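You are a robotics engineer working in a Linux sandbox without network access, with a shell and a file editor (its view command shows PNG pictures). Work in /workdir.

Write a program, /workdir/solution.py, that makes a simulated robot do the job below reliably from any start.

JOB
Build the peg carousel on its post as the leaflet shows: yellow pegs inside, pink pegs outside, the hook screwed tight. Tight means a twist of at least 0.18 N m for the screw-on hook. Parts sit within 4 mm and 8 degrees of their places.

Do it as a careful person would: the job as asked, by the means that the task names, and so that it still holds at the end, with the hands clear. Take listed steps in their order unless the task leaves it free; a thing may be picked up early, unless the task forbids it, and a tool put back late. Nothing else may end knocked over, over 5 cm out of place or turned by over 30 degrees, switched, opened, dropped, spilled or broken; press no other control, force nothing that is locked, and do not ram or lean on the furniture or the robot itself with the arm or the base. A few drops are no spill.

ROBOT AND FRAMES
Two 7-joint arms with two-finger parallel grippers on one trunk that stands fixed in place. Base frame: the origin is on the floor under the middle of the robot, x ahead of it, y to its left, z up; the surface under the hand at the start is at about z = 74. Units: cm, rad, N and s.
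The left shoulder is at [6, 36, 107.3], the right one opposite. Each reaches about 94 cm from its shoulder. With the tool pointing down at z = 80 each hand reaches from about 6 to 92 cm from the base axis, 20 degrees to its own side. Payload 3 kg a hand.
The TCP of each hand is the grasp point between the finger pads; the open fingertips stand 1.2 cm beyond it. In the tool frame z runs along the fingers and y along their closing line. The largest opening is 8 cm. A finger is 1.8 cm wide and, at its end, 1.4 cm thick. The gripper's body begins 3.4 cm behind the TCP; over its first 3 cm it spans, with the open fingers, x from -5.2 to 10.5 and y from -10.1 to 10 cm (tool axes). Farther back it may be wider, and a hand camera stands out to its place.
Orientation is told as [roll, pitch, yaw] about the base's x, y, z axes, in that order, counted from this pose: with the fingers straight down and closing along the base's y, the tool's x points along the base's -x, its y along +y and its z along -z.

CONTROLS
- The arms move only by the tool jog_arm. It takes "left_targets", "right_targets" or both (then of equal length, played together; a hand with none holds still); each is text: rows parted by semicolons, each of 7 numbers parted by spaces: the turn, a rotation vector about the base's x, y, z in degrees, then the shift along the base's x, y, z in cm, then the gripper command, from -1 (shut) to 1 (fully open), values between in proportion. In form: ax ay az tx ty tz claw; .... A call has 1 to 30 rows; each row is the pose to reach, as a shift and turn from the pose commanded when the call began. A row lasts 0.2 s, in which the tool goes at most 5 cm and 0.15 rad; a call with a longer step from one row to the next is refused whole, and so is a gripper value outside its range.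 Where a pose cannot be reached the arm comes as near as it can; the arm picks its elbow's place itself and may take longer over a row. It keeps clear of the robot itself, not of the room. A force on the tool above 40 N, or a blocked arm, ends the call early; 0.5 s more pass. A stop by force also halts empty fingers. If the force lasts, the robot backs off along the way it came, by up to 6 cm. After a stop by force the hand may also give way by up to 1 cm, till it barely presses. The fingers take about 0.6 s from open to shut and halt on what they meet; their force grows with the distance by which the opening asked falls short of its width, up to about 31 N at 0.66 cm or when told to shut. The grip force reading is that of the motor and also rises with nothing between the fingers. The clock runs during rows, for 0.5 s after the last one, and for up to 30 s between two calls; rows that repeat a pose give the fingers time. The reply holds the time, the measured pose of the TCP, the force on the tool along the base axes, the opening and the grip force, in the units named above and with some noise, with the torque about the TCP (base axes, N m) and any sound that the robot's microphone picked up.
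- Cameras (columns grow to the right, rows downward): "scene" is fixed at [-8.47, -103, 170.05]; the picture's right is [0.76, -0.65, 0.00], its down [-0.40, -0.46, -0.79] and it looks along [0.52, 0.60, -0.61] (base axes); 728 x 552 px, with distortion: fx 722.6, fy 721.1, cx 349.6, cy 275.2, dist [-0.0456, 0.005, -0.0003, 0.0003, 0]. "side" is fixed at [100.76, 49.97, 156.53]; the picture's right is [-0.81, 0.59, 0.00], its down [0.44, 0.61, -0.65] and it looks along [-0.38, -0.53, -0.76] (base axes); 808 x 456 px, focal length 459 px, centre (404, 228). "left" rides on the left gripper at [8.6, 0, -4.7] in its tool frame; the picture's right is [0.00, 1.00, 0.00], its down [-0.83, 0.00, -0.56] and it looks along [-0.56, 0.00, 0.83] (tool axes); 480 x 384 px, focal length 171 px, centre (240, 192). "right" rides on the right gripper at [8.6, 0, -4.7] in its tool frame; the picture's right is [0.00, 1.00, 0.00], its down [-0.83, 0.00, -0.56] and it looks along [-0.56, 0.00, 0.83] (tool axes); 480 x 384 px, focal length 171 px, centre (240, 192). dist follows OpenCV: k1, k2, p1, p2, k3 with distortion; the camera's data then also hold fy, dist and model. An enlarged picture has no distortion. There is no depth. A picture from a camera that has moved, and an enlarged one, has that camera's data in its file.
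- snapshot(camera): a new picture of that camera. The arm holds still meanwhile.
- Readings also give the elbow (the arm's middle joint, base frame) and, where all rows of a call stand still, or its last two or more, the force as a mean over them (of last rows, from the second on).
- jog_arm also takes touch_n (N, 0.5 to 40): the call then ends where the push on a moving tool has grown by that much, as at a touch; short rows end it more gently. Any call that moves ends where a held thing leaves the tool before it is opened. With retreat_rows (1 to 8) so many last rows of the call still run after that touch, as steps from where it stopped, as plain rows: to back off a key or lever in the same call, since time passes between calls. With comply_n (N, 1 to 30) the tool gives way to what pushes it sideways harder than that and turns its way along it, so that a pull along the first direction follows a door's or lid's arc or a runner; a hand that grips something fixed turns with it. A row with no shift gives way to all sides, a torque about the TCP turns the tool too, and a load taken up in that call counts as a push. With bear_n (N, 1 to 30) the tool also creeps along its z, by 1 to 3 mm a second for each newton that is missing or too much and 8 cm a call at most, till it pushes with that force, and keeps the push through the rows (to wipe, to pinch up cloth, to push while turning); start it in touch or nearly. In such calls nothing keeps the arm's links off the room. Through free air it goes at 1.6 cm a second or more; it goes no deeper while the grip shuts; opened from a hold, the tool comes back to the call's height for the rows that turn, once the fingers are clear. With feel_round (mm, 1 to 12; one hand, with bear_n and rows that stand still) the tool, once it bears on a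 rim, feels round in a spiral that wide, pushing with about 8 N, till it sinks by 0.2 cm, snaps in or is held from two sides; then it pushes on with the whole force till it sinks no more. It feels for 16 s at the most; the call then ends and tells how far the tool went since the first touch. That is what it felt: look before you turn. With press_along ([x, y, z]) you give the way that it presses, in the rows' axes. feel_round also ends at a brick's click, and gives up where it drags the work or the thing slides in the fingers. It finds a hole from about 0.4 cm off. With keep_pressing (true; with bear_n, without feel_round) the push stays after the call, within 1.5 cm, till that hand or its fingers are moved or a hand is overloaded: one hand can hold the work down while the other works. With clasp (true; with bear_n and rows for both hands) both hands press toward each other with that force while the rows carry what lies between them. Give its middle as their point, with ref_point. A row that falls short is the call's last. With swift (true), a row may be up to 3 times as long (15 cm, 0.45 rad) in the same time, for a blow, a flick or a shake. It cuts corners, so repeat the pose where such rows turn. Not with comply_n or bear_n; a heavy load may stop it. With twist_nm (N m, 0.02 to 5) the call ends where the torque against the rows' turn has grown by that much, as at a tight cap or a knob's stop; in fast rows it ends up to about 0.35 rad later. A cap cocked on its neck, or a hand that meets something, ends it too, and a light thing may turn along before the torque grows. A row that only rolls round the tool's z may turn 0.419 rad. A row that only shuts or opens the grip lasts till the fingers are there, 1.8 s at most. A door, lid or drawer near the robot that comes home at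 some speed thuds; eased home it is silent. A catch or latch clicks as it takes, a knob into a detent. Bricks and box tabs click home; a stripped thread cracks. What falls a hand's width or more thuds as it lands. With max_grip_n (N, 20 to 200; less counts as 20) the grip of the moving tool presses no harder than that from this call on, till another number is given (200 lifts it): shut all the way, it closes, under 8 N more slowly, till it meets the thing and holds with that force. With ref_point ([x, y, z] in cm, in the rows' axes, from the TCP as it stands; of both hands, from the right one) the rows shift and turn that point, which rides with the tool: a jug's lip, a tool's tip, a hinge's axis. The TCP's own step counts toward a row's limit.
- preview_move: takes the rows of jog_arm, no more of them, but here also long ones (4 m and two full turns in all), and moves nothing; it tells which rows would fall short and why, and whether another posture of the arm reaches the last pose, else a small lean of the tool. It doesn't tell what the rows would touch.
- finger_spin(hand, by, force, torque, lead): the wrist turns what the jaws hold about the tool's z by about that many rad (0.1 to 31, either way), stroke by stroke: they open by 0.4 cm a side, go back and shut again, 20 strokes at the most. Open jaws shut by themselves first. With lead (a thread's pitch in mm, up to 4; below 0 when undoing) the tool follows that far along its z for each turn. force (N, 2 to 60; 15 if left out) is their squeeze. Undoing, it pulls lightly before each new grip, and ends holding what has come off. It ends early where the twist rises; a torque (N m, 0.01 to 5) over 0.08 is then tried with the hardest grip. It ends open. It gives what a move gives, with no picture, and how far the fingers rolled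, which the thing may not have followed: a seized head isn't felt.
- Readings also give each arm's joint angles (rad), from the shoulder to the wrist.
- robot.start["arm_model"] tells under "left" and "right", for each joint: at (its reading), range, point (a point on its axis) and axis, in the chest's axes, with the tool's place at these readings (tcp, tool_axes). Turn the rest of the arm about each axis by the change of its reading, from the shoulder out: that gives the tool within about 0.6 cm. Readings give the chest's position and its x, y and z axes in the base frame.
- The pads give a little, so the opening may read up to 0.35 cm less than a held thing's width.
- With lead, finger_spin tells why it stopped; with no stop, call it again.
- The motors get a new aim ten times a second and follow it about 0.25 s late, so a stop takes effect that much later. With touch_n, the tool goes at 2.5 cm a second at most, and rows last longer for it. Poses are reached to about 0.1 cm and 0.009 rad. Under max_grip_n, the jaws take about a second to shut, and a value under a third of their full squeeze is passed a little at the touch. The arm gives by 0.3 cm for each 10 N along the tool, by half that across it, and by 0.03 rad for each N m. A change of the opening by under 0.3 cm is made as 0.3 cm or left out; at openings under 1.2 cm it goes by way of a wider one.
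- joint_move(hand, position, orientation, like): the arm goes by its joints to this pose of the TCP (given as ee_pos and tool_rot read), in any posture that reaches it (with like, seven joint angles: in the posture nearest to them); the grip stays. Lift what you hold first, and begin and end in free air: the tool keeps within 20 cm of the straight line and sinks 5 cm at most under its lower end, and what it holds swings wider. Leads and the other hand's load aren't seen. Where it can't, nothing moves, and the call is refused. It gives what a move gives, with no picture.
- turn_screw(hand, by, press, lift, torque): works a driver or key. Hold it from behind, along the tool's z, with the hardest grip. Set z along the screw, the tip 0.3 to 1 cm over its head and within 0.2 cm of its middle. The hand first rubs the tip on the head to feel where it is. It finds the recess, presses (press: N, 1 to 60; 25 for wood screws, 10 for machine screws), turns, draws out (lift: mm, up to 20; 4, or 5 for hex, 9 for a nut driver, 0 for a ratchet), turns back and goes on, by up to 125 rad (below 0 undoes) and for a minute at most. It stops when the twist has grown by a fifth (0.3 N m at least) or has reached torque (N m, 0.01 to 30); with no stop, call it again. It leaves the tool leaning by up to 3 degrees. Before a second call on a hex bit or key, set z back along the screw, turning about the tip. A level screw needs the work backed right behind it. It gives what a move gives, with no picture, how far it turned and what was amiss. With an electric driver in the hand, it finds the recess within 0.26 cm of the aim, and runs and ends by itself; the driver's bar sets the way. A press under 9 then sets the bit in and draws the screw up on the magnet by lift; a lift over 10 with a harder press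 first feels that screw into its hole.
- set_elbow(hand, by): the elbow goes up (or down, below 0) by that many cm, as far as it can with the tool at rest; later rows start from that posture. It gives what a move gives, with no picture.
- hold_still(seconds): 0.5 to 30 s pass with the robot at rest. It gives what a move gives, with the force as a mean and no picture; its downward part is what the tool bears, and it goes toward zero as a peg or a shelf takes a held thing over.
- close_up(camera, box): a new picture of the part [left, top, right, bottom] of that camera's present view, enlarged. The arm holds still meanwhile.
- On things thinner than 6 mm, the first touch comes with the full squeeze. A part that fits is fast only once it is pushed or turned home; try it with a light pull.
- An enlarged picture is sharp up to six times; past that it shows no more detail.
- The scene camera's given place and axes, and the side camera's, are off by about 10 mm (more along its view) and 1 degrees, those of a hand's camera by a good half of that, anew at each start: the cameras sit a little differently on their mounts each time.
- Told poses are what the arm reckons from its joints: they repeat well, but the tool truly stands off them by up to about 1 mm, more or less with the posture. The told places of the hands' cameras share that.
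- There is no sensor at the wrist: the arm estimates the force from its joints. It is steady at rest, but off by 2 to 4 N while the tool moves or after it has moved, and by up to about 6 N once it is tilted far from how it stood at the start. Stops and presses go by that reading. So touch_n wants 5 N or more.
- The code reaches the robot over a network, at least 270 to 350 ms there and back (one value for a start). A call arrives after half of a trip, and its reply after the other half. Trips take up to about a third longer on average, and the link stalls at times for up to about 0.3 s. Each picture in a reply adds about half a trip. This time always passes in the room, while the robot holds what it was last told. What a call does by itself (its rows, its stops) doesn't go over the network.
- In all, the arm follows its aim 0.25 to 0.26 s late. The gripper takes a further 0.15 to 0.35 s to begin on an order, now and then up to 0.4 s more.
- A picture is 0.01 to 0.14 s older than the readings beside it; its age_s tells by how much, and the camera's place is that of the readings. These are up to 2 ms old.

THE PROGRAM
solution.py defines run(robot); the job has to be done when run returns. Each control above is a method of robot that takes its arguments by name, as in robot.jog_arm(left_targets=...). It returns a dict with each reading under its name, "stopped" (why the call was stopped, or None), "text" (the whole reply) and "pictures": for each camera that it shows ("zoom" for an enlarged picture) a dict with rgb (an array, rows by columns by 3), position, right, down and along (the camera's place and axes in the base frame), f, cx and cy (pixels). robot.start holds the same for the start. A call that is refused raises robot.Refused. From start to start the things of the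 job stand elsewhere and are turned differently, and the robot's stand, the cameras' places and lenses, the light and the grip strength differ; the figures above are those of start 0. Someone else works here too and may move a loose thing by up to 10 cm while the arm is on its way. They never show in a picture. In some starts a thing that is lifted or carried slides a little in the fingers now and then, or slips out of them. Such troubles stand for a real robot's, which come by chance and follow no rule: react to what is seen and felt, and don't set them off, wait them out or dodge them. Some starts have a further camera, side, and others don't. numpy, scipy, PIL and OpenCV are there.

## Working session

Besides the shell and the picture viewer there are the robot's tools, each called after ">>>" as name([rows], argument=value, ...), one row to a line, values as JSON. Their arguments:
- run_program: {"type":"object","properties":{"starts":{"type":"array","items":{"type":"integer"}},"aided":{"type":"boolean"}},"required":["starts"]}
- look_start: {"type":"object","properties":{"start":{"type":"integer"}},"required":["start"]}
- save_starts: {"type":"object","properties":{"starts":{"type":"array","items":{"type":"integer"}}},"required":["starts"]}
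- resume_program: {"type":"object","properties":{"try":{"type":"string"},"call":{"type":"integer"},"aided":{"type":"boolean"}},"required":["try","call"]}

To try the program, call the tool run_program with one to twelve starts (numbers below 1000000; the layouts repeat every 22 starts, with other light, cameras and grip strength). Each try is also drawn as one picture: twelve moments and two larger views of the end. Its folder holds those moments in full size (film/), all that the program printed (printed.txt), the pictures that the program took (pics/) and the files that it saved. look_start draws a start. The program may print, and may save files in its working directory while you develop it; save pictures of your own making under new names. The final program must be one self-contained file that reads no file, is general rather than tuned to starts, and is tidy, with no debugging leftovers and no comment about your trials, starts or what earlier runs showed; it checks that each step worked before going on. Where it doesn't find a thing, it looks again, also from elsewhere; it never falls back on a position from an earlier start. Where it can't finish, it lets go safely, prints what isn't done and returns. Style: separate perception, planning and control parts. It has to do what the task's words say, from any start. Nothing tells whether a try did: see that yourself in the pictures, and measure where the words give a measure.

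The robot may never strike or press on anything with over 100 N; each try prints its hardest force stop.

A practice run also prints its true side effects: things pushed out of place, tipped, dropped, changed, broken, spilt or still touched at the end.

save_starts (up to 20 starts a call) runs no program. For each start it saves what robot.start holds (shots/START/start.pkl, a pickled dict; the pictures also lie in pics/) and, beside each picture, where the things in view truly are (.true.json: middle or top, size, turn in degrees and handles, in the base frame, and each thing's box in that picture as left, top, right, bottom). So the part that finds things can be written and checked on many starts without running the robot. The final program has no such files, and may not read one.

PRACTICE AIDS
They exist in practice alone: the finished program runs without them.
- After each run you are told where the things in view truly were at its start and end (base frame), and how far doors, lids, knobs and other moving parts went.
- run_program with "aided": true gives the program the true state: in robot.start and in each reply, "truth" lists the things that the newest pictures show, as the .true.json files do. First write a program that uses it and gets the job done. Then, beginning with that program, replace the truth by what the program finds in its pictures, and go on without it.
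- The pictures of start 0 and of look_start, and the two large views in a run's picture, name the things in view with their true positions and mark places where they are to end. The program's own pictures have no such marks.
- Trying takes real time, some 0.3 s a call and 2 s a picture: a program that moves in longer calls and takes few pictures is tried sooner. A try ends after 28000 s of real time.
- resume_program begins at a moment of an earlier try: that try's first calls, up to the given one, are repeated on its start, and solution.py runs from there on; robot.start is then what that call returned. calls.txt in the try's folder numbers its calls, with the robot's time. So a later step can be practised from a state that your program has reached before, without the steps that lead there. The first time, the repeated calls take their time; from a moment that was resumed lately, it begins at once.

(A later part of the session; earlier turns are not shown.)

View /workdir/runs/005_start0/film.png

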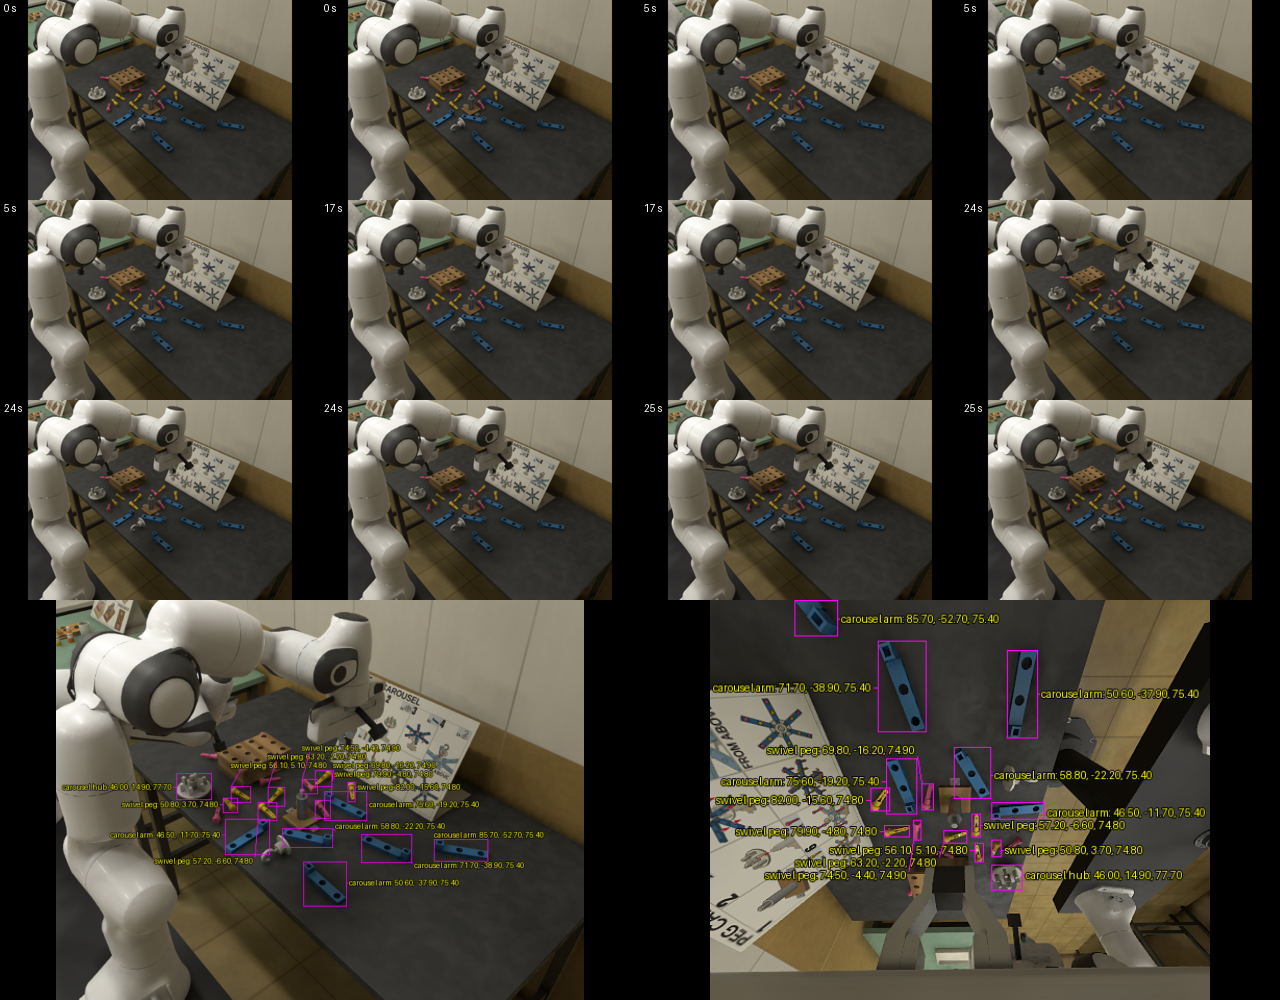

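```bash
cd /workdir; cat > dev/lib0.py <<'EOF'
import numpy as np, cv2, pickle
from scipy.spatial.transform import Rotation as Rot
R0=np.diag([-1.,1,-1])
def rpy2R(r): return Rot.from_euler('xyz',r).as_matrix()@R0
def R2rpy(R): return Rot.from_matrix(R@R0).as_euler('xyz')
def rv(v): return Rot.from_rotvec(v).as_matrix()
CAM=np.array([8.6,0,-4.7])
class Bot:
    def __init__(s,robot):
        s.r=robot; s.last=robot.start; s.log=[]
        s.cmd={h:(np.array(s.last[h+'_ee_pos']),rpy2R(s.last[h+'_tool_rot'])) for h in('left','right')}
        s.claw={'left':1,'right':1}
    def pose(s,h): return np.array(s.last[h+'_ee_pos']),rpy2R(s.last[h+'_tool_rot'])
    def go(s,h,p,R,claw=None,step=4.0,**kw):
        p0,R0_=s.cmd[h]; p=np.array(p,float)
        if claw is not None: s.claw[h]=claw
        w=Rot.from_matrix(R@R0_.T).as_rotvec(); d=p-p0
        n=int(max(1,np.ceil(np.linalg.norm(d)/step),np.ceil(np.linalg.norm(w)/0.13)))
        if n>30:
            s.go(h,p0+d/2,rv(w/2)@R0_,step=step,**kw); return s.go(h,p,R,step=step,**kw)
        rows=';'.join(' '.join('%.4f'%x for x in [*np.degrees(w*i/n),*(d*i/n),s.claw[h]]) for i in range(1,n+1))
        s.last=s.r.jog_arm(**{h+'_targets':rows},**kw)
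        pm,Rm=s.pose(h)
        e=np.linalg.norm(pm-p); ea=np.linalg.norm(Rot.from_matrix(Rm@R.T).as_rotvec())
        if s.last['stopped'] or e>0.3 or ea>0.03:
            print('go',h,'short',round(e,2),round(ea,3),s.last['stopped'],s.last['text'].split('\n')[-3:],s.last[h+'_joint angles']); s.cmd[h]=(pm,Rm)
        else: s.cmd[h]=(p,R)
        return s.last
    def jm(s,h,p,R,like=None):
        kw={} if like is None else {'like':list(like)}
        s.last=s.r.joint_move(hand=h,position=list(map(float,p)),orientation=list(map(float,R2rpy(R))),**kw); s.cmd[h]=(np.array(p,float),R); return s.last
    def snap(s,c,tag=''):
        p=s.r.snapshot(camera=c)['pictures'][c]; s.keep(p,c,tag); return p
    def keep(s,p,c,tag):
        s.log.append(dict(p,cam=c,tag=tag,read={k:v for k,v in s.last.items() if k not in('pictures','text')}))
    def zoom(s,c,pt,rad,tag=''):
        if c in('left','right'):
            p,R=s.pose(c); o=p+R@CAM; A=R@np.array([[0,1,0],[-.828,0,-.561],[-.561,0,.828]]).T; f,cx,cy,W,H=171.3,240,192,480,384
        else:
            q=s.r.start['pictures'][c]; o=q['position']; A=np.array([q['right'],q['down'],q['along']]).T; f,cx,cy=q['f'],q['cx'],q['cy']; H,W=q['rgb'].shape[:2]
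        v=(np.array(pt)-o)@A; u=v[:2]/v[2]*f+[cx,cy]; r=rad/v[2]*f*np.linalg.norm(v)/v[2]
        hw,hh=min(r*W/H,W/2),min(r,H/2); u=np.clip(u,[hw,hh],[W-hw,H-hh])
        p=s.r.close_up(camera=c,box=[int(u[0]-hw),int(u[1]-hh),int(u[0]+hw),int(u[1]+hh)])['pictures']['zoom']; s.keep(p,c,tag); return p
    def save(s,n): pickle.dump(s.log,open(n,'wb'))
def view(target,dist,yaw,pitch,off=0.3):
    """camera looks at target; ray is `off` rad above the optical axis"""
    R=rpy2R([0,pitch,yaw]); a=0.595-off
    ray=R@np.array([-np.sin(a),0,np.cos(a)])
    return np.array(target)-ray*dist-R@CAM,R
EOF
cat > solution.py <<'EOF'
import sys; sys.path.insert(0,'/workdir/dev')
from lib0 import *
def run(robot):
    b=Bot(robot)
    # gripper pictures: left hand horizontal, looks at the right
    b.go('left',[55,30,112],rpy2R([0,0,0]))
    b.go('right',[55,-20,110],rpy2R([0,0,0]))
    p,R=view([55,-20,116],32,-np.pi/2,-np.pi/2+0.3)
    b.go('left',p,R)
    for yaw,claw in ((0,1),(np.pi/4,1),(np.pi/2,1),(np.pi/2,-0.5),(np.pi,-0.5)):
        b.go('right',[55,-20,110],rpy2R([0,0,yaw]),claw); b.go('right',[55,-20,110],rpy2R([0,0,yaw]),claw)
        b.zoom('left',[55,-20,119],14,'grip'); b.zoom('left',[55,-20,112],6,'grip')
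    b.go('right',[55,-20,110],rpy2R([0,0,np.pi/2]),1)
    b.go('right',[55,-30,110],rpy2R([0,0,0]),1)
    b.snap('right','own')
    b.go('left',[50,25,108],rpy2R([0,0,0]))
    # hub
    for yaw,pitch,dist in ((0,.3,20),(-1.5,-.3,22),(-3,-.3,22),(0.9,-.5,22)):
        p,R=view([46,14.9,78],dist,yaw,pitch)
        b.go('left',[p[0],p[1],102],R); b.go('left',p,R); b.zoom('left',[46,14.9,78],6,'hub'); b.go('left',[p[0],p[1],102],R)
    b.go('left',[50,25,108],rpy2R([0,0,0]))
    for yaw,pitch,dist in ((0,.3,18),(-1.5,-.3,22),(0.2,-.4,22)):
        p,R=view([50.8,3.7,75],dist,yaw,pitch)
        b.go('left',[p[0],p[1],102],R); b.go('left',p,R); b.zoom('left',[50.8,3.7,75],4,'peg'); b.go('left',[p[0],p[1],102],R)
    for yaw,pitch,dist in ((0,.3,24),(-1.5,-.3,28),(0.2,-.4,28)):
        p,R=view([69,16,78],dist,yaw,pitch)
        b.go('left',[p[0],p[1],106],R); b.go('left',p,R); b.zoom('left',[69,16,78],14,'rack'); b.go('left',[p[0],p[1],106],R)
    b.go('left',[45,35,108],rpy2R([0,0,0]))
    for name,t,rad,vs in (('post',[63,-13,82],8,((0,.3,20),(1.5,-.4,22),(0,-.5,22))),('hook',[48,-21,76],6,((0,.3,22),(1.5,-.3,25),(-1.2,-.3,25),(3,0,25))),('arm',[50.6,-37.9,75],7,((0,.3,18),(1.5,-.3,22),(0,-.4,22)))):
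        for yaw,pitch,dist in vs:
            p,R=view(t,dist,yaw,pitch)
            b.go('right',[p[0],p[1],104],R); b.go('right',p,R); b.zoom('right',t,rad,name)
            if name=='post': b.zoom('right',[63,-13,85],3,name)
            b.go('right',[p[0],p[1],104],R)
        b.go('right',[55,-30,106],rpy2R([0,0,1]))
    p,R=view([95,-13,88],36,0,-.6)
    b.go('right',p,R)
    b.zoom('right',[95,-13,88],22,'leaflet')
    for y in (0,-13,-26):
        for x,z in ((93,81),(99,92)): b.zoom('right',[x,y,z],7,'leaflet')
    b.save('dev/geo0.pkl')
EOF
```

```text
(no output)
```

>>> run_program(starts=[0])

```text
start 0: the program crashed; ended at 187 s after 123 calls; force stops 0; side effects: none; picture: runs/006_start0/film.png
truly, at the start (base frame, cm): carousel hub middle [46.0, 14.9, 77.7], turned -71.0 degrees; carousel arm middle [58.8, -22.2, 75.4], turned 120.0 degrees; carousel arm middle [50.6, -37.9, 75.4], turned -92.0 degrees; carousel arm middle [75.6, -19.2, 75.4], turned -79.0 degrees; carousel arm middle [85.7, -52.7, 75.4], turned -55.0 degrees; carousel arm middle [71.7, -38.9, 75.4], turned 104.0 degrees; carousel arm middle [46.5, -11.7, 75.4], turned -175.0 degrees; swivel peg middle [50.8, 3.7, 74.8], turned -8.0 degrees; swivel peg middle [56.1, 5.1, 74.8], turned -170.0 degrees; swivel peg middle [63.2, -2.2, 74.8], turned 109.0 degrees; swivel peg middle [57.2, -6.6, 74.8], turned -180.0 degrees; swivel peg middle [79.9, -4.8, 74.8], turned 101.0 degrees; swivel peg middle [82.0, -15.6, 74.8], turned 140.0 degrees; swivel peg middle [74.5, -4.4, 74.9], turned 5.0 degrees; swivel peg middle [79.8, 25.9, 74.8], turned 148.0 degrees; swivel peg middle [69.8, -16.2, 74.9], turned -33.0 degrees
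truly, at the end (base frame, cm): carousel hub middle [46.0, 14.9, 77.7], turned -71.0 degrees; carousel arm middle [58.8, -22.2, 75.4], turned 120.0 degrees; carousel arm middle [50.6, -37.9, 75.4], turned -92.0 degrees; carousel arm middle [75.6, -19.2, 75.4], turned -79.0 degrees; carousel arm middle [85.7, -52.7, 75.4], turned -55.0 degrees; carousel arm middle [71.7, -38.9, 75.4], turned 104.0 degrees; carousel arm middle [46.5, -11.7, 75.4], turned -175.0 degrees; swivel peg middle [50.8, 3.7, 74.8], turned -8.0 degrees; swivel peg middle [56.1, 5.1, 74.8], turned -170.0 degrees; swivel peg middle [63.2, -2.2, 74.8], turned 109.0 degrees; swivel peg middle [57.2, -6.6, 74.8], turned -180.0 degrees; swivel peg middle [79.9, -4.8, 74.8], turned 101.0 degrees; swivel peg middle [82.0, -15.6, 74.8], turned 140.0 degrees; swivel peg middle [74.5, -4.4, 74.9], turned 5.0 degrees; swivel peg middle [79.8, 25.9, 74.8], turned 148.0 degrees; swivel peg middle [69.8, -16.2, 74.9], turned -33.0 degrees
107.31]', 'chest axes: [[1.0, 0.0, 0.0], [0.0, 1.0, 0.0], [0.0, 0.0, 1.0]]'] [2.553, -1.606, -1.18, 2.332, -1.567, 2.323, -3.644]
go left short 19.66 0.795 None ["left joints allow a turn about the tool's z of: [0.0, -5.76]", 'chest position: [0.0, 0.0, 107.31]', 'chest axes: [[1.0, 0.0, 0.0], [0.0, 1.0, 0.0], [0.0, 0.0, 1.0]]'] [2.553, -1.606, -1.18, 2.332, -1.567, 2.323, -3.644]
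go left short 19.16 0.795 None ["left joints allow a turn about the tool's z of: [0.0, -5.76]", 'chest position: [0.0, 0.0, 107.31]', 'chest axes: [[1.0, 0.0, 0.0], [0.0, 1.0, 0.0], [0.0, 0.0, 1.0]]'] [2.553, -1.606, -1.18, 2.332, -1.567, 2.323, -3.644]
go left short 19.66 0.795 None ["left joints allow a turn about the tool's z of: [0.0, -5.76]", 'chest position: [0.0, 0.0, 107.31]', 'chest axes: [[1.0, 0.0, 0.0], [0.0, 1.0, 0.0], [0.0, 0.0, 1.0]]'] [2.553, -1.606, -1.18, 2.332, -1.567, 2.323, -3.644]
go left short 25.63 1.098 None ["left joints allow a turn about the tool's z of: [0.0, -5.585]", 'chest position: [0.01, 0.0, 107.31]', 'chest axes: [[1.0, -0.0001, -0.0001], [0.0001, 1.0, 0.0], [0.0001, 0.0, 1.0]]'] [2.602, -1.723, -1.14, 2.339, -1.634, 2.435, -3.644]
go right short 3.1 1.65 None ["right joints allow a turn about the tool's z of: [0.0, -5.934]", 'chest position: [0.01, 0.0, 107.31]', 'chest axes: [[1.0, 0.0, -0.0001], [0.0, 1.0, 0.0], [0.0001, 0.0, 1.0]]'] [-0.354, -0.337, 0.826, 2.402, -0.002, 1.047, 2.084]
go right short 9.29 1.651 None ["right joints allow a turn about the tool's z of: [0.0, -5.934]", 'chest position: [0.0, 0.0, 107.31]', 'chest axes: [[1.0, 0.0, 0.0], [0.0, 1.0, 0.0], [0.0, 0.0, 1.0]]'] [-0.354, -0.337, 0.826, 2.402, -0.002, 1.045, 2.082]
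go right short 3.08 1.651 None ["right joints allow a turn about the tool's z of: [0.0, -5.934]", 'chest position: [0.0, 0.0, 107.31]', 'chest axes: [[1.0, 0.0, 0.0], [0.0, 1.0, 0.0], [0.0, 0.0, 1.0]]'] [-0.354, -0.337, 0.826, 2.402, -0.002, 1.045, 2.082]
Traceback (most recent call last):
  File "solution.py", line 41, in run
    b.save('dev/geo0.pkl')
    ~~~~~~^^^^^^^^^^^^^^^^
  File "/workdir/dev/lib0.py", line 44, in save
    def save(s,n): pickle.dump(s.log,open(n,'wb'))
                                     ~~~~^^^^^^^^
FileNotFoundError: [Errno 2] No such file or directory: 'dev/geo0.pkl'
```

```bash
cd /workdir; head -c 1500 runs/006_start0/printed.txt; ls runs/006_start0 runs/006_start0/pics | grep -v json | tr '\n' ' '; cat > dev/mont.py <<'EOF'
import sys,cv2,numpy as np,os
def mont(files,out,cols=4,size=None):
    ims=[]
    for f in files:
        im=cv2.imread(f) if isinstance(f,str) else f.copy()
        if size: im=cv2.resize(im,size,interpolation=cv2.INTER_AREA)
        if isinstance(f,str): cv2.putText(im,os.path.basename(f)[:-4],(4,14),0,0.5,(0,255,0),1)
        ims.append(im)
    H=max(i.shape[0] for i in ims); W=max(i.shape[1] for i in ims)
    rows=(len(ims)+cols-1)//cols; M=np.zeros((rows*H,cols*W,3),np.uint8)
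    for k,i in enumerate(ims): M[k//cols*H:k//cols*H+i.shape[0],k%cols*W:k%cols*W+i.shape[1]]=i
    cv2.imwrite(out,M)
if __name__=='__main__':
    mont(sys.argv[3:],sys.argv[1],int(sys.argv[2]))
EOF
python3 dev/mont.py dev/m.png 4 $(ls runs/006_start0/pics/*.png | sed -n 5,16p)
```

```text
go left short 0.35 0.096 None ["left joints allow a turn about the tool's z of: [0.0, -5.76]", 'chest position: [0.0, 0.0, 107.31]', 'chest axes: [[1.0, -0.0001, 0.0001], [0.0001, 1.0, 0.0], [-0.0001, 0.0, 1.0]]'] [2.55, -1.574, -1.168, 2.318, -1.541, 2.311, -3.646]
go left short 7.54 0.098 None ["left joints allow a turn about the tool's z of: [0.0, -5.585]", 'chest position: [0.01, 0.0, 107.31]', 'chest axes: [[1.0, 0.0, -0.0001], [0.0, 1.0, 0.0], [0.0001, 0.0, 1.0]]'] [2.606, -1.724, -1.141, 2.33, -1.637, 2.436, -3.639]
go left short 1.07 0.09 None ["left joints allow a turn about the tool's z of: [0.0, -5.76]", 'chest position: [-0.01, 0.01, 107.31]', 'chest axes: [[1.0, 0.0001, 0.0001], [-0.0001, 1.0, -0.0001], [-0.0001, 0.0001, 1.0]]'] [2.555, -1.604, -1.182, 2.332, -1.567, 2.323, -3.644]
go left short 17.86 1.099 None ["left joints allow a turn about the tool's z of: [0.0, -5.76]", 'chest position: [0.0, 0.0, 107.31]', 'chest axes: [[1.0, 0.0, 0.0], [0.0, 1.0, 0.0], [0.0, 0.0, 1.0]]'] [2.553, -1.606, -1.18, 2.332, -1.567, 2.323, -3.644]
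go left short 16.78 1.251 None ["left joints allow a turn about the tool's z of: [0.0, -5.76]", 'chest position: [0.0, 0.0, 107.31]', 'chest axes: [[1.0, 0.0, 0.0], [0.0, 1.0, 0.0], [0.0, 0.0, 1.0]]'] [2.553, -1.606, -1.18, 2.332, -1.567, 2.323, -3.644]
go left short 22.47 1.251 None ["left joints allow a turn about the tool's z of: [0.0, -5.76]", 'chest position: [0.0, 0.0, 107.31]', 'chest axes: [[1.0, 0.0, 0.0], [0.0, 1.0, 0.0], [0.0runs/006_start0: calls.txt film film.png pics printed.txt solution.py  runs/006_start0/pics: 000_left.png 000_right.png 000_scene.png 000_side.png 007_zoom.png 008_zoom.png 012_zoom.png 013_zoom.png 017_zoom.png 018_zoom.png 021_zoom.png 022_zoom.png 026_zoom.png 027_zoom.png 031_right.png 036_zoom.png 041_zoom.png 047_zoom.png 052_zoom.png 058_zoom.png 062_zoom.png 067_zoom.png 072_zoom.png 077_zoom.png 081_zoom.png 088_zoom.png 089_zoom.png 094_zoom.png 095_zoom.png 100_zoom.png 101_zoom.png 107_zoom.png 112_zoom.png 118_zoom.png 122_zoom.png 128_zoom.png 133_zoom.png 138_zoom.png 142_zoom.png 143_zoom.png 144_zoom.png 146_zoom.png 147_zoom.png 148_zoom.png 149_zoom.png 
```

View /workdir/dev/m.png

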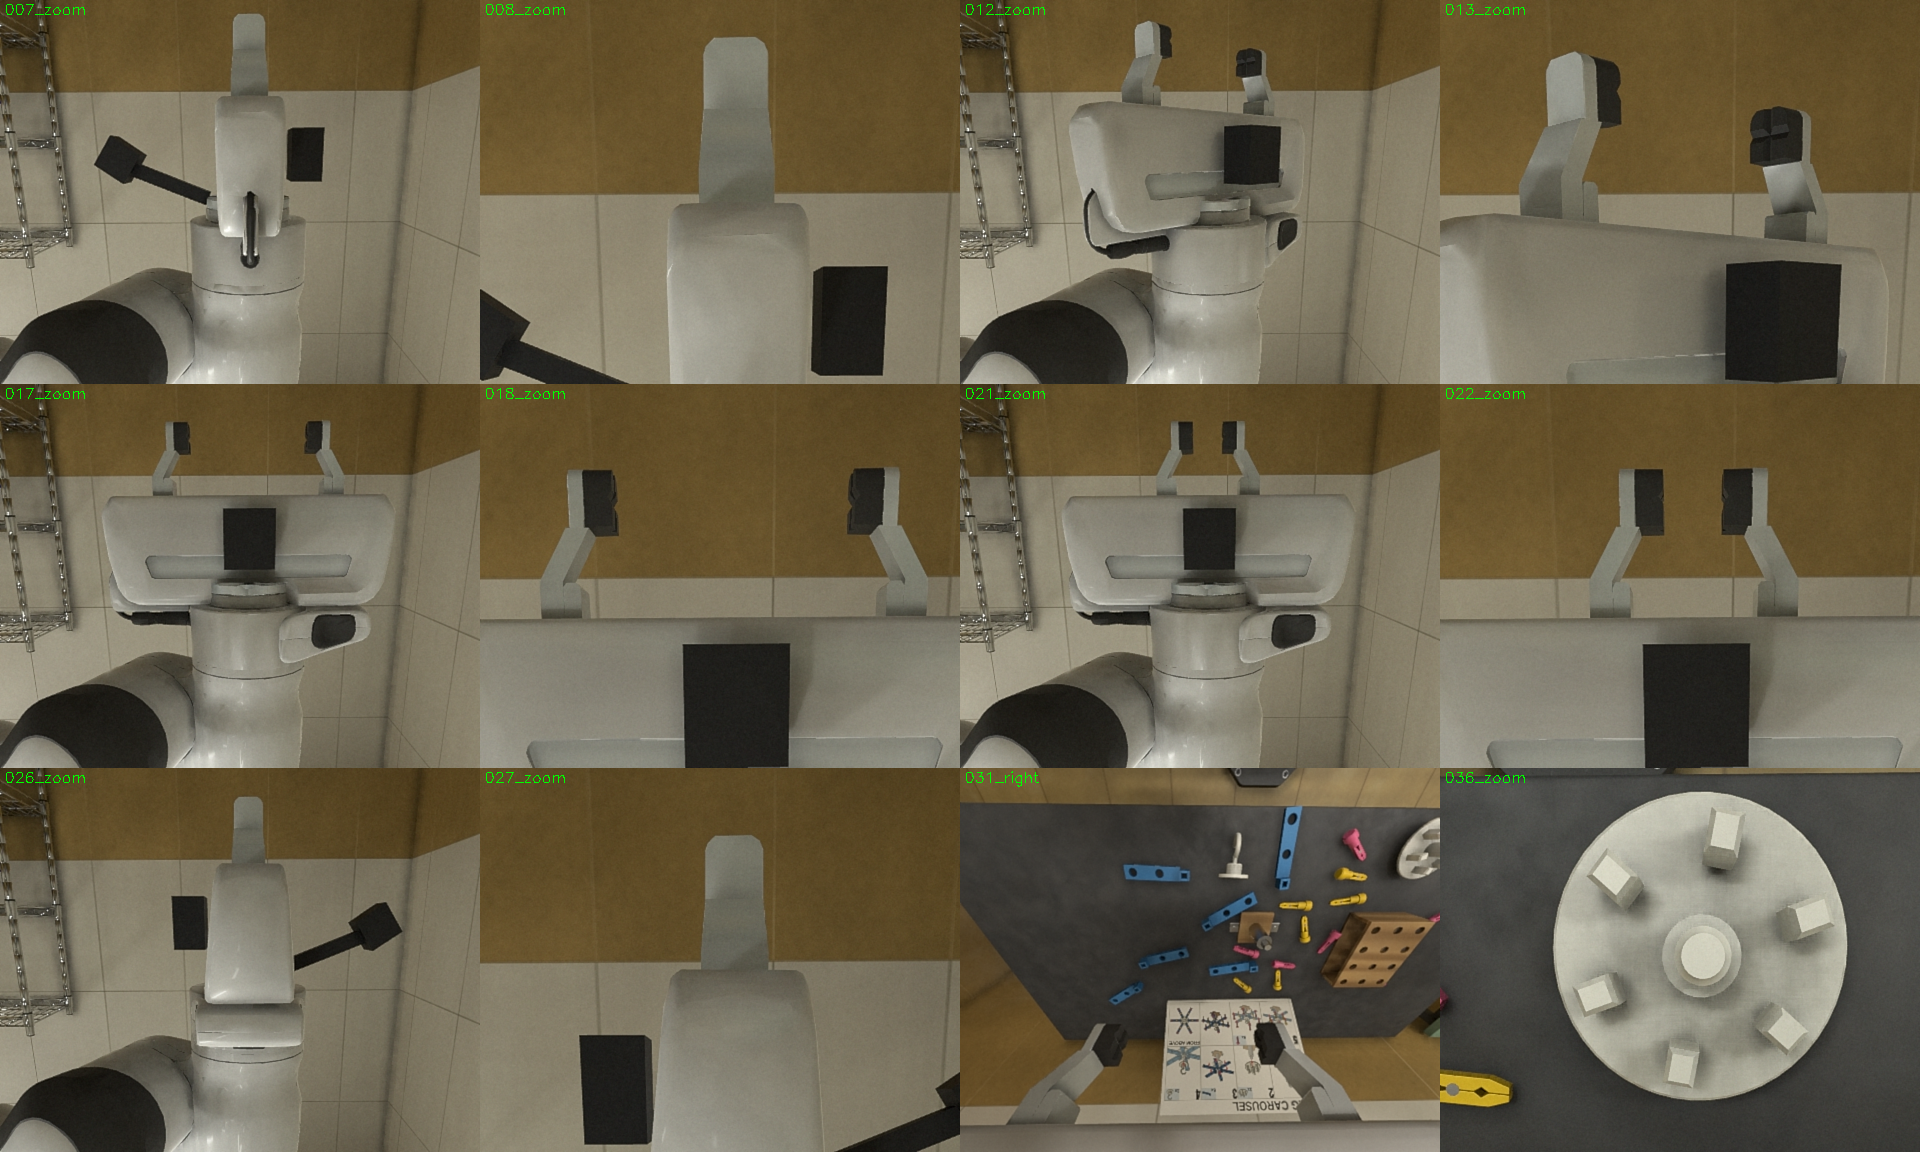

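```bash
cd /workdir; P=runs/006_start0/pics; python3 dev/mont.py dev/m.png 4 $P/{041,058,088,089,094,095,100,101,107,112,118,128}_zoom.png;  python3 dev/mont.py dev/m2.png 4 $P/{133,138,142,143,144,146,147,148}_zoom.png
```

```text
(no output)
```

View /workdir/dev/m.png

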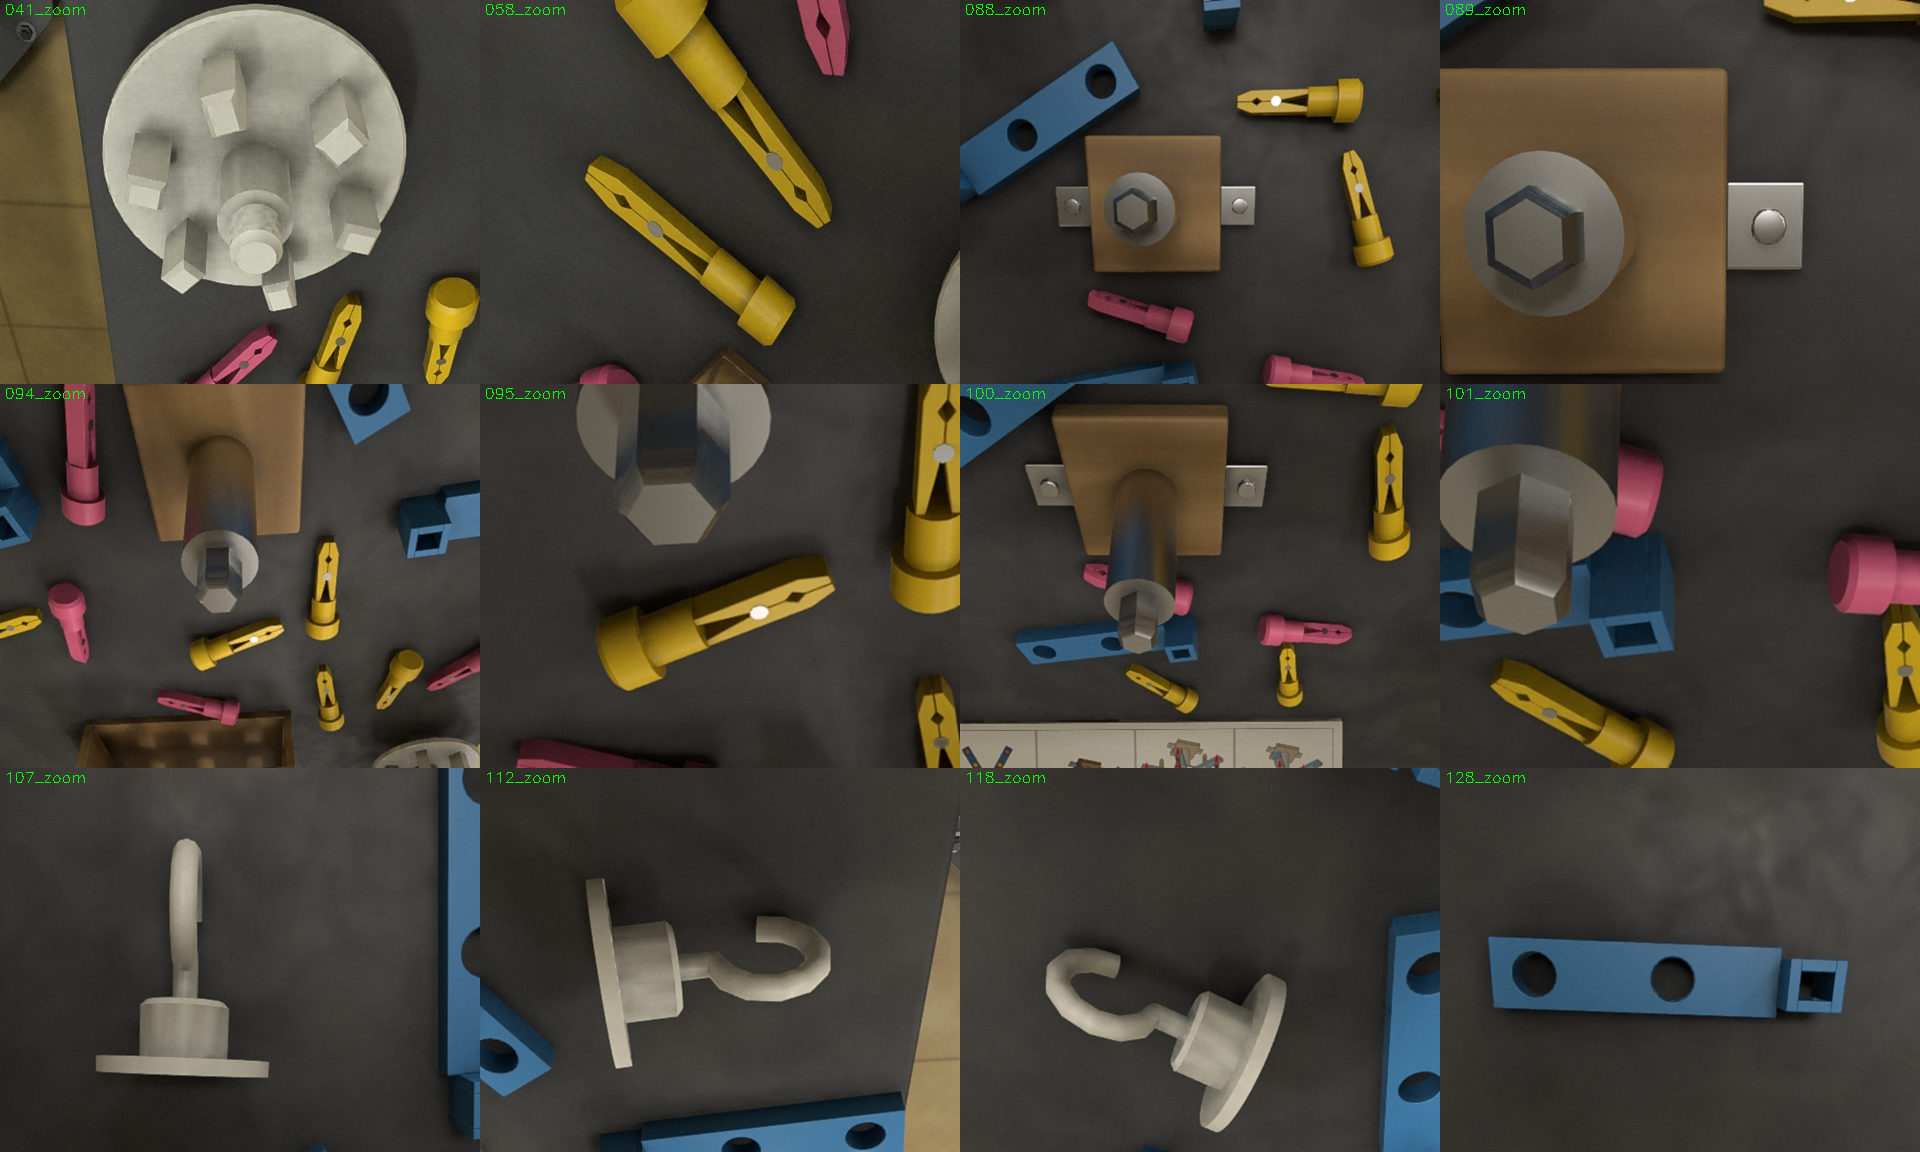

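View /workdir/dev/m2.png

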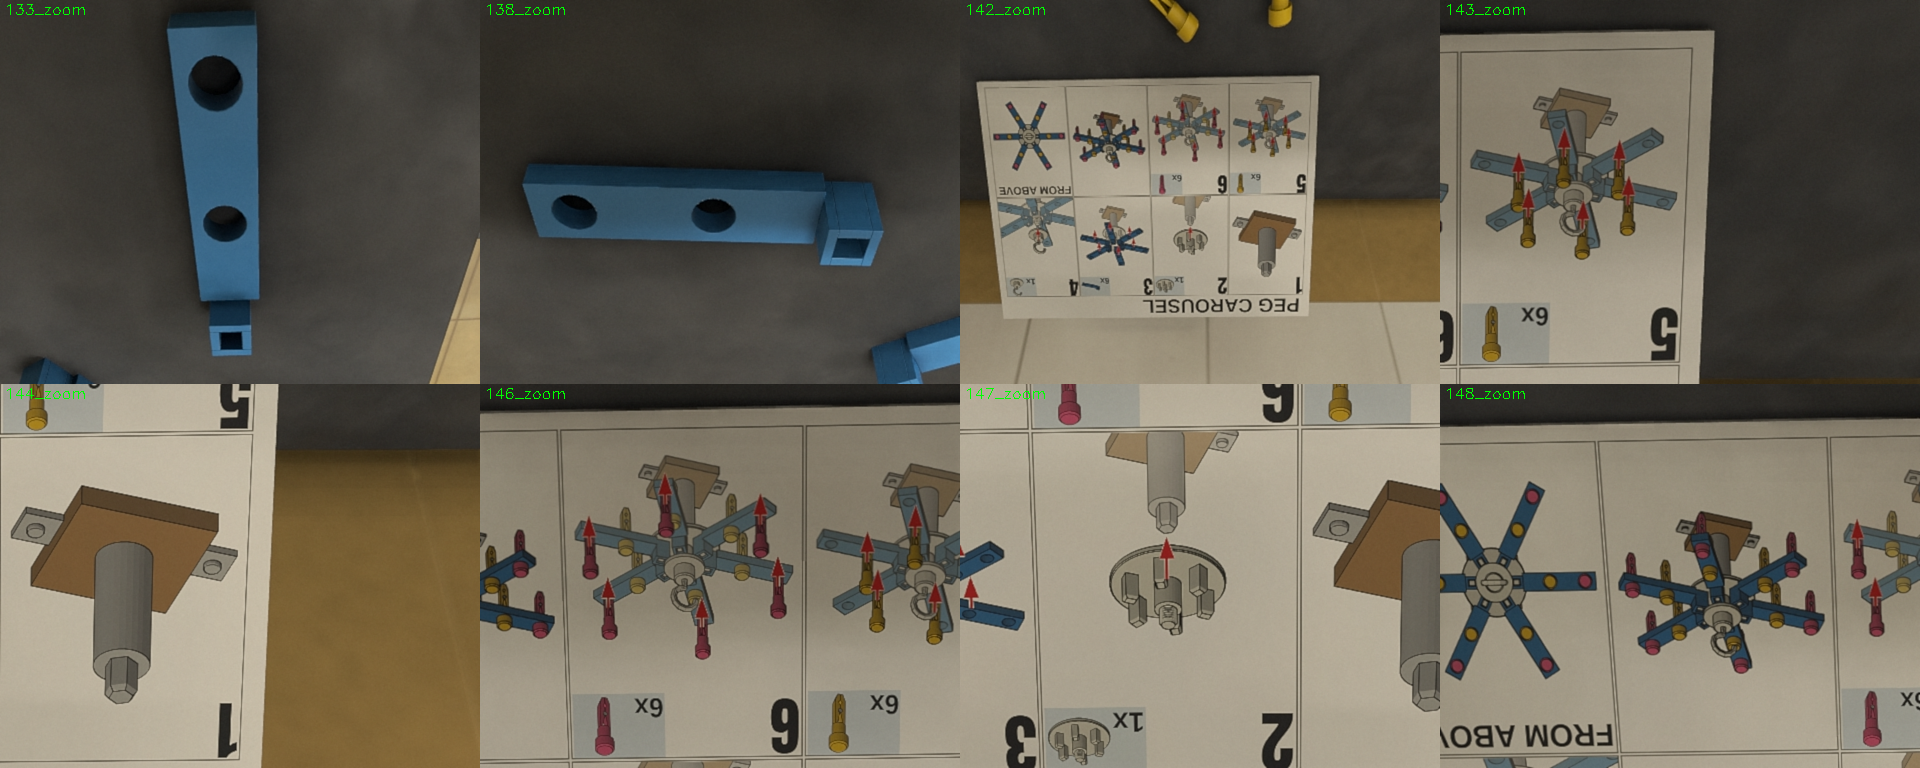

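```bash
cd /workdir; mkdir -p src
cat > src/a_geometry.py <<'EOF'
import itertools
from dataclasses import dataclass, field

import cv2
import numpy as np
from scipy.spatial.transform import Rotation

# ======================================================================================================================
# Geometry: poses are 4 x 4 matrices in the base frame; lengths are in cm and angles in rad.
# ======================================================================================================================

X, Y, Z = np.eye(3)
FINGERS_DOWN = np.diag([-1.0, 1.0, -1.0])
HANDS = ("left", "right")
OTHER = {"left": "right", "right": "left"}


def unit(v):
    v = np.asarray(v, float)
    return v / (np.linalg.norm(v, axis=-1, keepdims=True) + 1e-12)


def rot(vector):
    return Rotation.from_rotvec(vector).as_matrix()


def rotvec(matrix):
    return Rotation.from_matrix(matrix).as_rotvec()


def pose(position=(0, 0, 0), axes=None):
    out = np.eye(4)
    out[:3, 3] = position
    if axes is not None:
        out[:3, :3] = axes
    return out


def turn(vector):
    return pose(axes=rot(vector))


def inverse(t):
    return pose(-t[:3, 3] @ t[:3, :3], t[:3, :3].T)


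def apply(t, points):
    return np.asarray(points, float) @ t[:3, :3].T + t[:3, 3]


def shifted(t, by):
    return pose(t[:3, 3] + by, t[:3, :3])


def frame(z, x_hint):
    """Axes with the given z, and with x as near to the hint as can be."""
    z = unit(z)
    y = unit(np.cross(z, x_hint))
    return np.column_stack([np.cross(y, z), y, z])


def heading(angle):
    return np.array([np.cos(angle), np.sin(angle), 0.0])


def yaw_of(t):
    return np.arctan2(t[1, 0], t[0, 0])


def angle_between(a, b):
    return np.arccos(np.clip(unit(a) @ unit(b), -1, 1))


def gap(a, b):
    """Distance and angle between two poses."""
    return np.linalg.norm(a[:3, 3] - b[:3, 3]), np.linalg.norm(rotvec(a[:3, :3] @ b[:3, :3].T))


def blend(a, b, share):
    axes = rot(share * rotvec(b[:3, :3] @ a[:3, :3].T)) @ a[:3, :3]
    return pose(a[:3, 3] + share * (b[:3, 3] - a[:3, 3]), axes)


def polygon(sides):
    angles = np.arange(sides) * 2 * np.pi / sides
    return np.column_stack([np.cos(angles), np.sin(angles)])


def pieces(length, spacing):
    """Fractions that mark the middles of equal pieces of a line."""
    count = max(1, int(round(length / spacing)))
    return (np.arange(count) + 0.5) / count


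class Solid:
    """A convex body: one outline, scaled at each level (z, scale in x, scale in y), and then put at a pose."""

    def __init__(self, outline, levels, at=None):
        at = np.eye(4) if at is None else at
        self.rings = apply(at, [[(x * sx, y * sy, z) for x, y in outline] for z, sx, sy in levels])
        across = np.roll(self.rings, -1, axis=1) - self.rings
        self.sides = unit(np.cross(across[:-1] + across[1:], self.rings[1:] - self.rings[:-1]))
        self.axis = at[:3, 2]
        self.smooth = len(outline) > 6
        normals = np.vstack([self.sides.reshape(-1, 3), -self.axis, self.axis])
        corners = np.vstack([self.rings[:-1].reshape(-1, 3), self.rings[0, 0], self.rings[-1, 0]])
        self.planes = np.column_stack([normals, -(normals * corners).sum(1)])

    def edges(self):
        """Each edge as its two ends, the normals of its two faces, and whether it is a crease."""
        levels, count = self.rings.shape[:2]
        for i, j in itertools.product(range(levels), range(count)):
            below = self.sides[i - 1, j] if i else -self.axis
            above = self.sides[i, j] if i < levels - 1 else self.axis
            yield self.rings[i, j], self.rings[i, (j + 1) % count], below, above, below @ above < 0.9
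            if i < levels - 1:
                yield self.rings[i, j], self.rings[i + 1, j], self.sides[i, j - 1], above, not self.smooth

    def skin(self, spacing):
        """Points all over the surface."""
        middles = self.rings.mean(axis=1, keepdims=True).repeat(self.rings.shape[1], axis=1)
        rings = [middles[0], *self.rings, middles[-1]]
        points = []
        for low, high in zip(rings, rings[1:]):
            for share in np.linspace(0, 1, 2 + int(np.linalg.norm(high - low, axis=1).max() / spacing)):
                ring = low + share * (high - low)
                across = np.roll(ring, -1, axis=0) - ring
                count = 1 + int(np.linalg.norm(across, axis=1).max() / spacing)
                points += [ring + across * k / count for k in range(count)]
        return np.vstack(points)


SQUARE = np.array([(1, -1), (1, 1), (-1, 1), (-1, -1)])


def box(xs, ys, zs, at=None):
    half = (xs[1] - xs[0]) / 2, (ys[1] - ys[0]) / 2
    middle = pose((np.mean(xs), np.mean(ys), 0))
    return Solid(SQUARE, [(zs[0], *half), (zs[1], *half)], middle if at is None else at @ middle)


def lathe(profile, sides=24, at=None):
    """A round body from its (z, radius) profile."""
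    return Solid(polygon(sides), [(z, r, r) for z, r in profile], at)


def rod(a, b, radius, sides=10):
    a, b = np.asarray(a, float), np.asarray(b, float)
    return lathe([(0, radius), (np.linalg.norm(b - a), radius)], sides, pose(a, frame(b - a, (0.02, 1, 0.01))))


def rim(outline, x, y, z):
    """The edge of a hole in a face that looks up."""
    return np.column_stack([outline + (x, y), np.full(len(outline), z)])


class Shape:
    """A thing as convex solids plus the rims of its holes, with what is needed to find it in a picture."""

    def __init__(self, solids, rims=(), spacing=0.25, soft=()):
        self.solids = [*solids, *soft]
        edges = [edge for solid in solids for edge in solid.edges()]
        edges += [(*edge[:4], False) for solid in soft for edge in solid.edges() if abs(unit(edge[1] - edge[0]) @ solid.axis) > 0.5]
        edges += [(a, b, Z, Z, True) for line in rims for a, b in zip(line, np.roll(line, -1, axis=0))]
        rows = [(a + share * (b - a), unit(b - a), n1, n2, [crease, np.linalg.norm(b - a) / len(shares), 0])
                for a, b, n1, n2, crease in edges
                for shares in [pieces(np.linalg.norm(b - a), spacing)] for share in shares]
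        self.points, self.tangents, self.normal1, self.normal2, extra = np.array(rows).transpose(1, 0, 2)
        self.crease, self.length = extra[:, 0] > 0, extra[:, 1]
        self.planes = np.vstack([solid.planes for solid in self.solids])
        self.starts = np.cumsum([0] + [len(solid.planes) for solid in self.solids[:-1]])
        self.corners = np.vstack([solid.rings.reshape(-1, 3) for solid in self.solids])
        self.middle = (self.corners.min(0) + self.corners.max(0)) / 2
        self.radius = np.linalg.norm(self.corners - self.middle, axis=1).max()
        self.spacing = spacing
        self._skin = None

    @property
    def skin(self):
        if self._skin is None:
            points = np.vstack([solid.skin(self.spacing * 1.2) for solid in self.solids])
            points = points[self.distance(points) > -0.05]
            self._skin = points[np.unique(np.round(points / (self.spacing * 1.2)), axis=0, return_index=True)[1]]
        return self._skin

    def distance(self, points):
        """How far points lie outside the shape (a little short near its edges); below 0 inside."""
        return np.maximum.reduceat(points @ self.planes[:, :3].T + self.planes[:, 3], self.starts, axis=1).min(1)

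    def hides(self, eye, points, shrink=0.02, beyond=1.0):
        """Whether the shape cuts the line from the eye to each point (or on, to `beyond` times as far)."""
        rays = points - eye
        to_middle = self.middle - eye
        near = np.linalg.norm(np.cross(unit(rays), to_middle), axis=1) < self.radius + 0.1 - min(shrink, 0)
        out = np.zeros(len(points), bool)
        if near.any():
            start = self.planes[:, :3] @ eye + self.planes[:, 3] + shrink
            slope = rays[near] @ self.planes[:, :3].T
            slope[np.abs(slope) < 1e-9] = 1e-9
            cut = -start / slope
            enter = np.maximum.reduceat(np.where(slope < 0, cut, 0), self.starts, axis=1)
            leave = np.minimum.reduceat(np.where(slope > 0, cut, beyond), self.starts, axis=1)
            out[near] = (np.maximum(enter, 0) < np.minimum(leave, beyond)).any(1)
        return out

    def visible_edges(self, eye):
        """Indices of the edge points seen from the eye, and whether each lies on the contour against the background."""
        sight = eye - self.points
        front1, front2 = (sight * self.normal1).sum(1) > 0, (sight * self.normal2).sum(1) > 0
        index = np.flatnonzero((front1 != front2) | (front1 & front2 & self.crease))
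        index = index[~self.hides(eye, self.points[index])]
        outward = self.outward(index, eye)
        contour = (front1 != front2)[index] & ~self.hides(eye, self.points[index] + 0.06 * outward, 0.0, 9.0)
        return index, outward, contour

    def outward(self, index, eye):
        """Directions across the edges and across the line of sight that point away from the body."""
        across = unit(np.cross(self.tangents[index], self.points[index] - eye))
        away = (across * (self.normal1[index] + self.normal2[index])).sum(1)
        return across * np.where(away < 0, -1, 1)[:, None]
EOF
cat > dev/tri.py <<'EOF'
import json,numpy as np,cv2
def load(run,n,name='zoom'):
    import glob
    f=glob.glob(f'/workdir/runs/{run:03d}_*/pics/{n:03d}_{name}.json')[0]
    d={k:np.array(v) if isinstance(v,list) else v for k,v in json.load(open(f)).items()}
    d['rgb']=cv2.imread(f[:-5]+'.png')[...,::-1].copy(); return d
def ray(d,u,v):
    r=d['along']+d['right']*(u-d['cx'])/d['f']+d['down']*(v-d['cy'])/d['f']; return d['position'],r/np.linalg.norm(r)
def tri(obs):
    A=np.zeros((3,3));b=np.zeros(3)
    for d,u,v in obs:
        o,r=ray(d,u,v);P=np.eye(3)-np.outer(r,r);A+=P;b+=P@o
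    return np.linalg.solve(A,b)
def onz(d,u,v,z):
    o,r=ray(d,u,v); return o+r*(z-o[2])/r[2]
EOF
python3 - <<'EOF'
import sys; sys.path.insert(0,'dev')
from tri import *
import json,glob
np.set_printoptions(precision=2,suppress=True)
L=lambda n:load(6,n)
print('hex top',tri([(L(88),1134-960,211),(L(94),218,600-384),(L(100),1138-960,637-384)]))
print('col top',tri([(L(88),1139-960,209),(L(94),220,563-384),(L(100),1140-960,602-384)]))
for u,v in((1087,136),(1220,136),(1219,271),(1094,271)): print('plate',onz(L(88),u-960,v,75))
for u,v in((1256,187),(1254,225),(1057,187)): print('tab',onz(L(88),u-960,v,74.3))
print('col r',onz(L(89),1465-1440,233,84),onz(L(89),1624-1440,233,84)); print('hex',onz(L(89),1531-1440,190,86.2),onz(L(89),1529-1440,280,86.2))
print('stud top',tri([(L(36),1703-1440,956-768),(L(41),257,256)]))
print('boss top',tri([(L(36),1702-1440,955-768),(L(41),254,219)]))
print('disc',tri([(L(36),1700-1440,946-768),(L(41),254,165)]))
print('hook tip',tri([(L(107),186,845-768),(L(112),826-480,957-768),(L(118),1052-960,970-768)]))
print('hook captop',tri([(L(107),184,1000-768),(L(112),680-480,967-768),(L(118),1187-960,1028-768)]))
print('hook flange',tri([(L(107),182,1070-768),(L(112),605-480,975-768),(L(118),1250-960,1058-768)]))
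print(onz(L(107),96,1062-768,76.7),onz(L(107),268,1069-768,76.7),onz(L(107),140,1030-768,76.5),onz(L(107),228,1030-768,76.5))
for u,v in((977,77),(1319,75)): print('leaf',onz(L(142),u-960,v,74.2))
S={}
for s in range(22):
    for f in glob.glob(f'shots/{s}/pics/*.true.json'):
        for t in json.load(open(f))['things']:
            S.setdefault((t['name'],tuple(t['size'])),set()).add((s,t['tilt'],t['centre'][2]))
for k,v in S.items(): print(k,sorted(set((a[1],a[2]) for a in v)))
EOF
P=runs/006_start0/pics; python3 dev/mont.py dev/m.png 4 $P/{047,052,062,067,072,077,081,122}_zoom.png
```

```text
hex top [ 63.48 -15.3   85.36]
col top [ 63.46 -15.36  83.45]
plate [ 59.91 -19.47  75.  ]
plate [ 59.9  -11.89  75.  ]
plate [ 67.63 -11.85  75.  ]
plate [ 67.65 -19.62  75.  ]
tab [62.65 -9.66 74.3 ]
tab [64.89 -9.7  74.3 ]
tab [ 62.67 -21.67  74.3 ]
col r [ 63.65 -16.8   84.  ] [ 63.65 -13.98  84.  ]
hex [ 62.95 -15.27  86.2 ] [ 64.3  -15.36  86.2 ]
stud top [46.16 15.46 81.81]
boss top [46.1  15.47 80.11]
disc [45.95 15.49 77.3 ]
hook tip [ 44.31 -22.24  77.34]
hook captop [ 48.77 -22.48  77.84]
hook flange [ 50.97 -22.6   78.24]
[ 51.31 -25.78  76.7 ] [ 51.52 -20.07  76.7 ] [ 50.28 -24.31  76.5 ] [ 50.26 -21.4   76.5 ]
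leaf [ 90.59 -40.65  74.2 ]
leaf [90.35  1.47 74.2 ]
('carousel hub', (10.2, 10.2, 7.4)) [(0, 77.7)]
('carousel arm', (13.5, 2.7, 2.8)) [(0, 75.4)]
('swivel peg', (2.2, 2.2, 6.9)) [(0, 78.4), (71, 75.5), (75, 75.7), (78, 75.8), (80, 74.7), (80, 75.9), (81, 75.9), (83, 74.8), (83, 75.7), (84, 74.8), (84, 74.9), (85, 74.9), (86, 74.9), (91, 75.1), (91, 75.2), (96, 75.4)]
```

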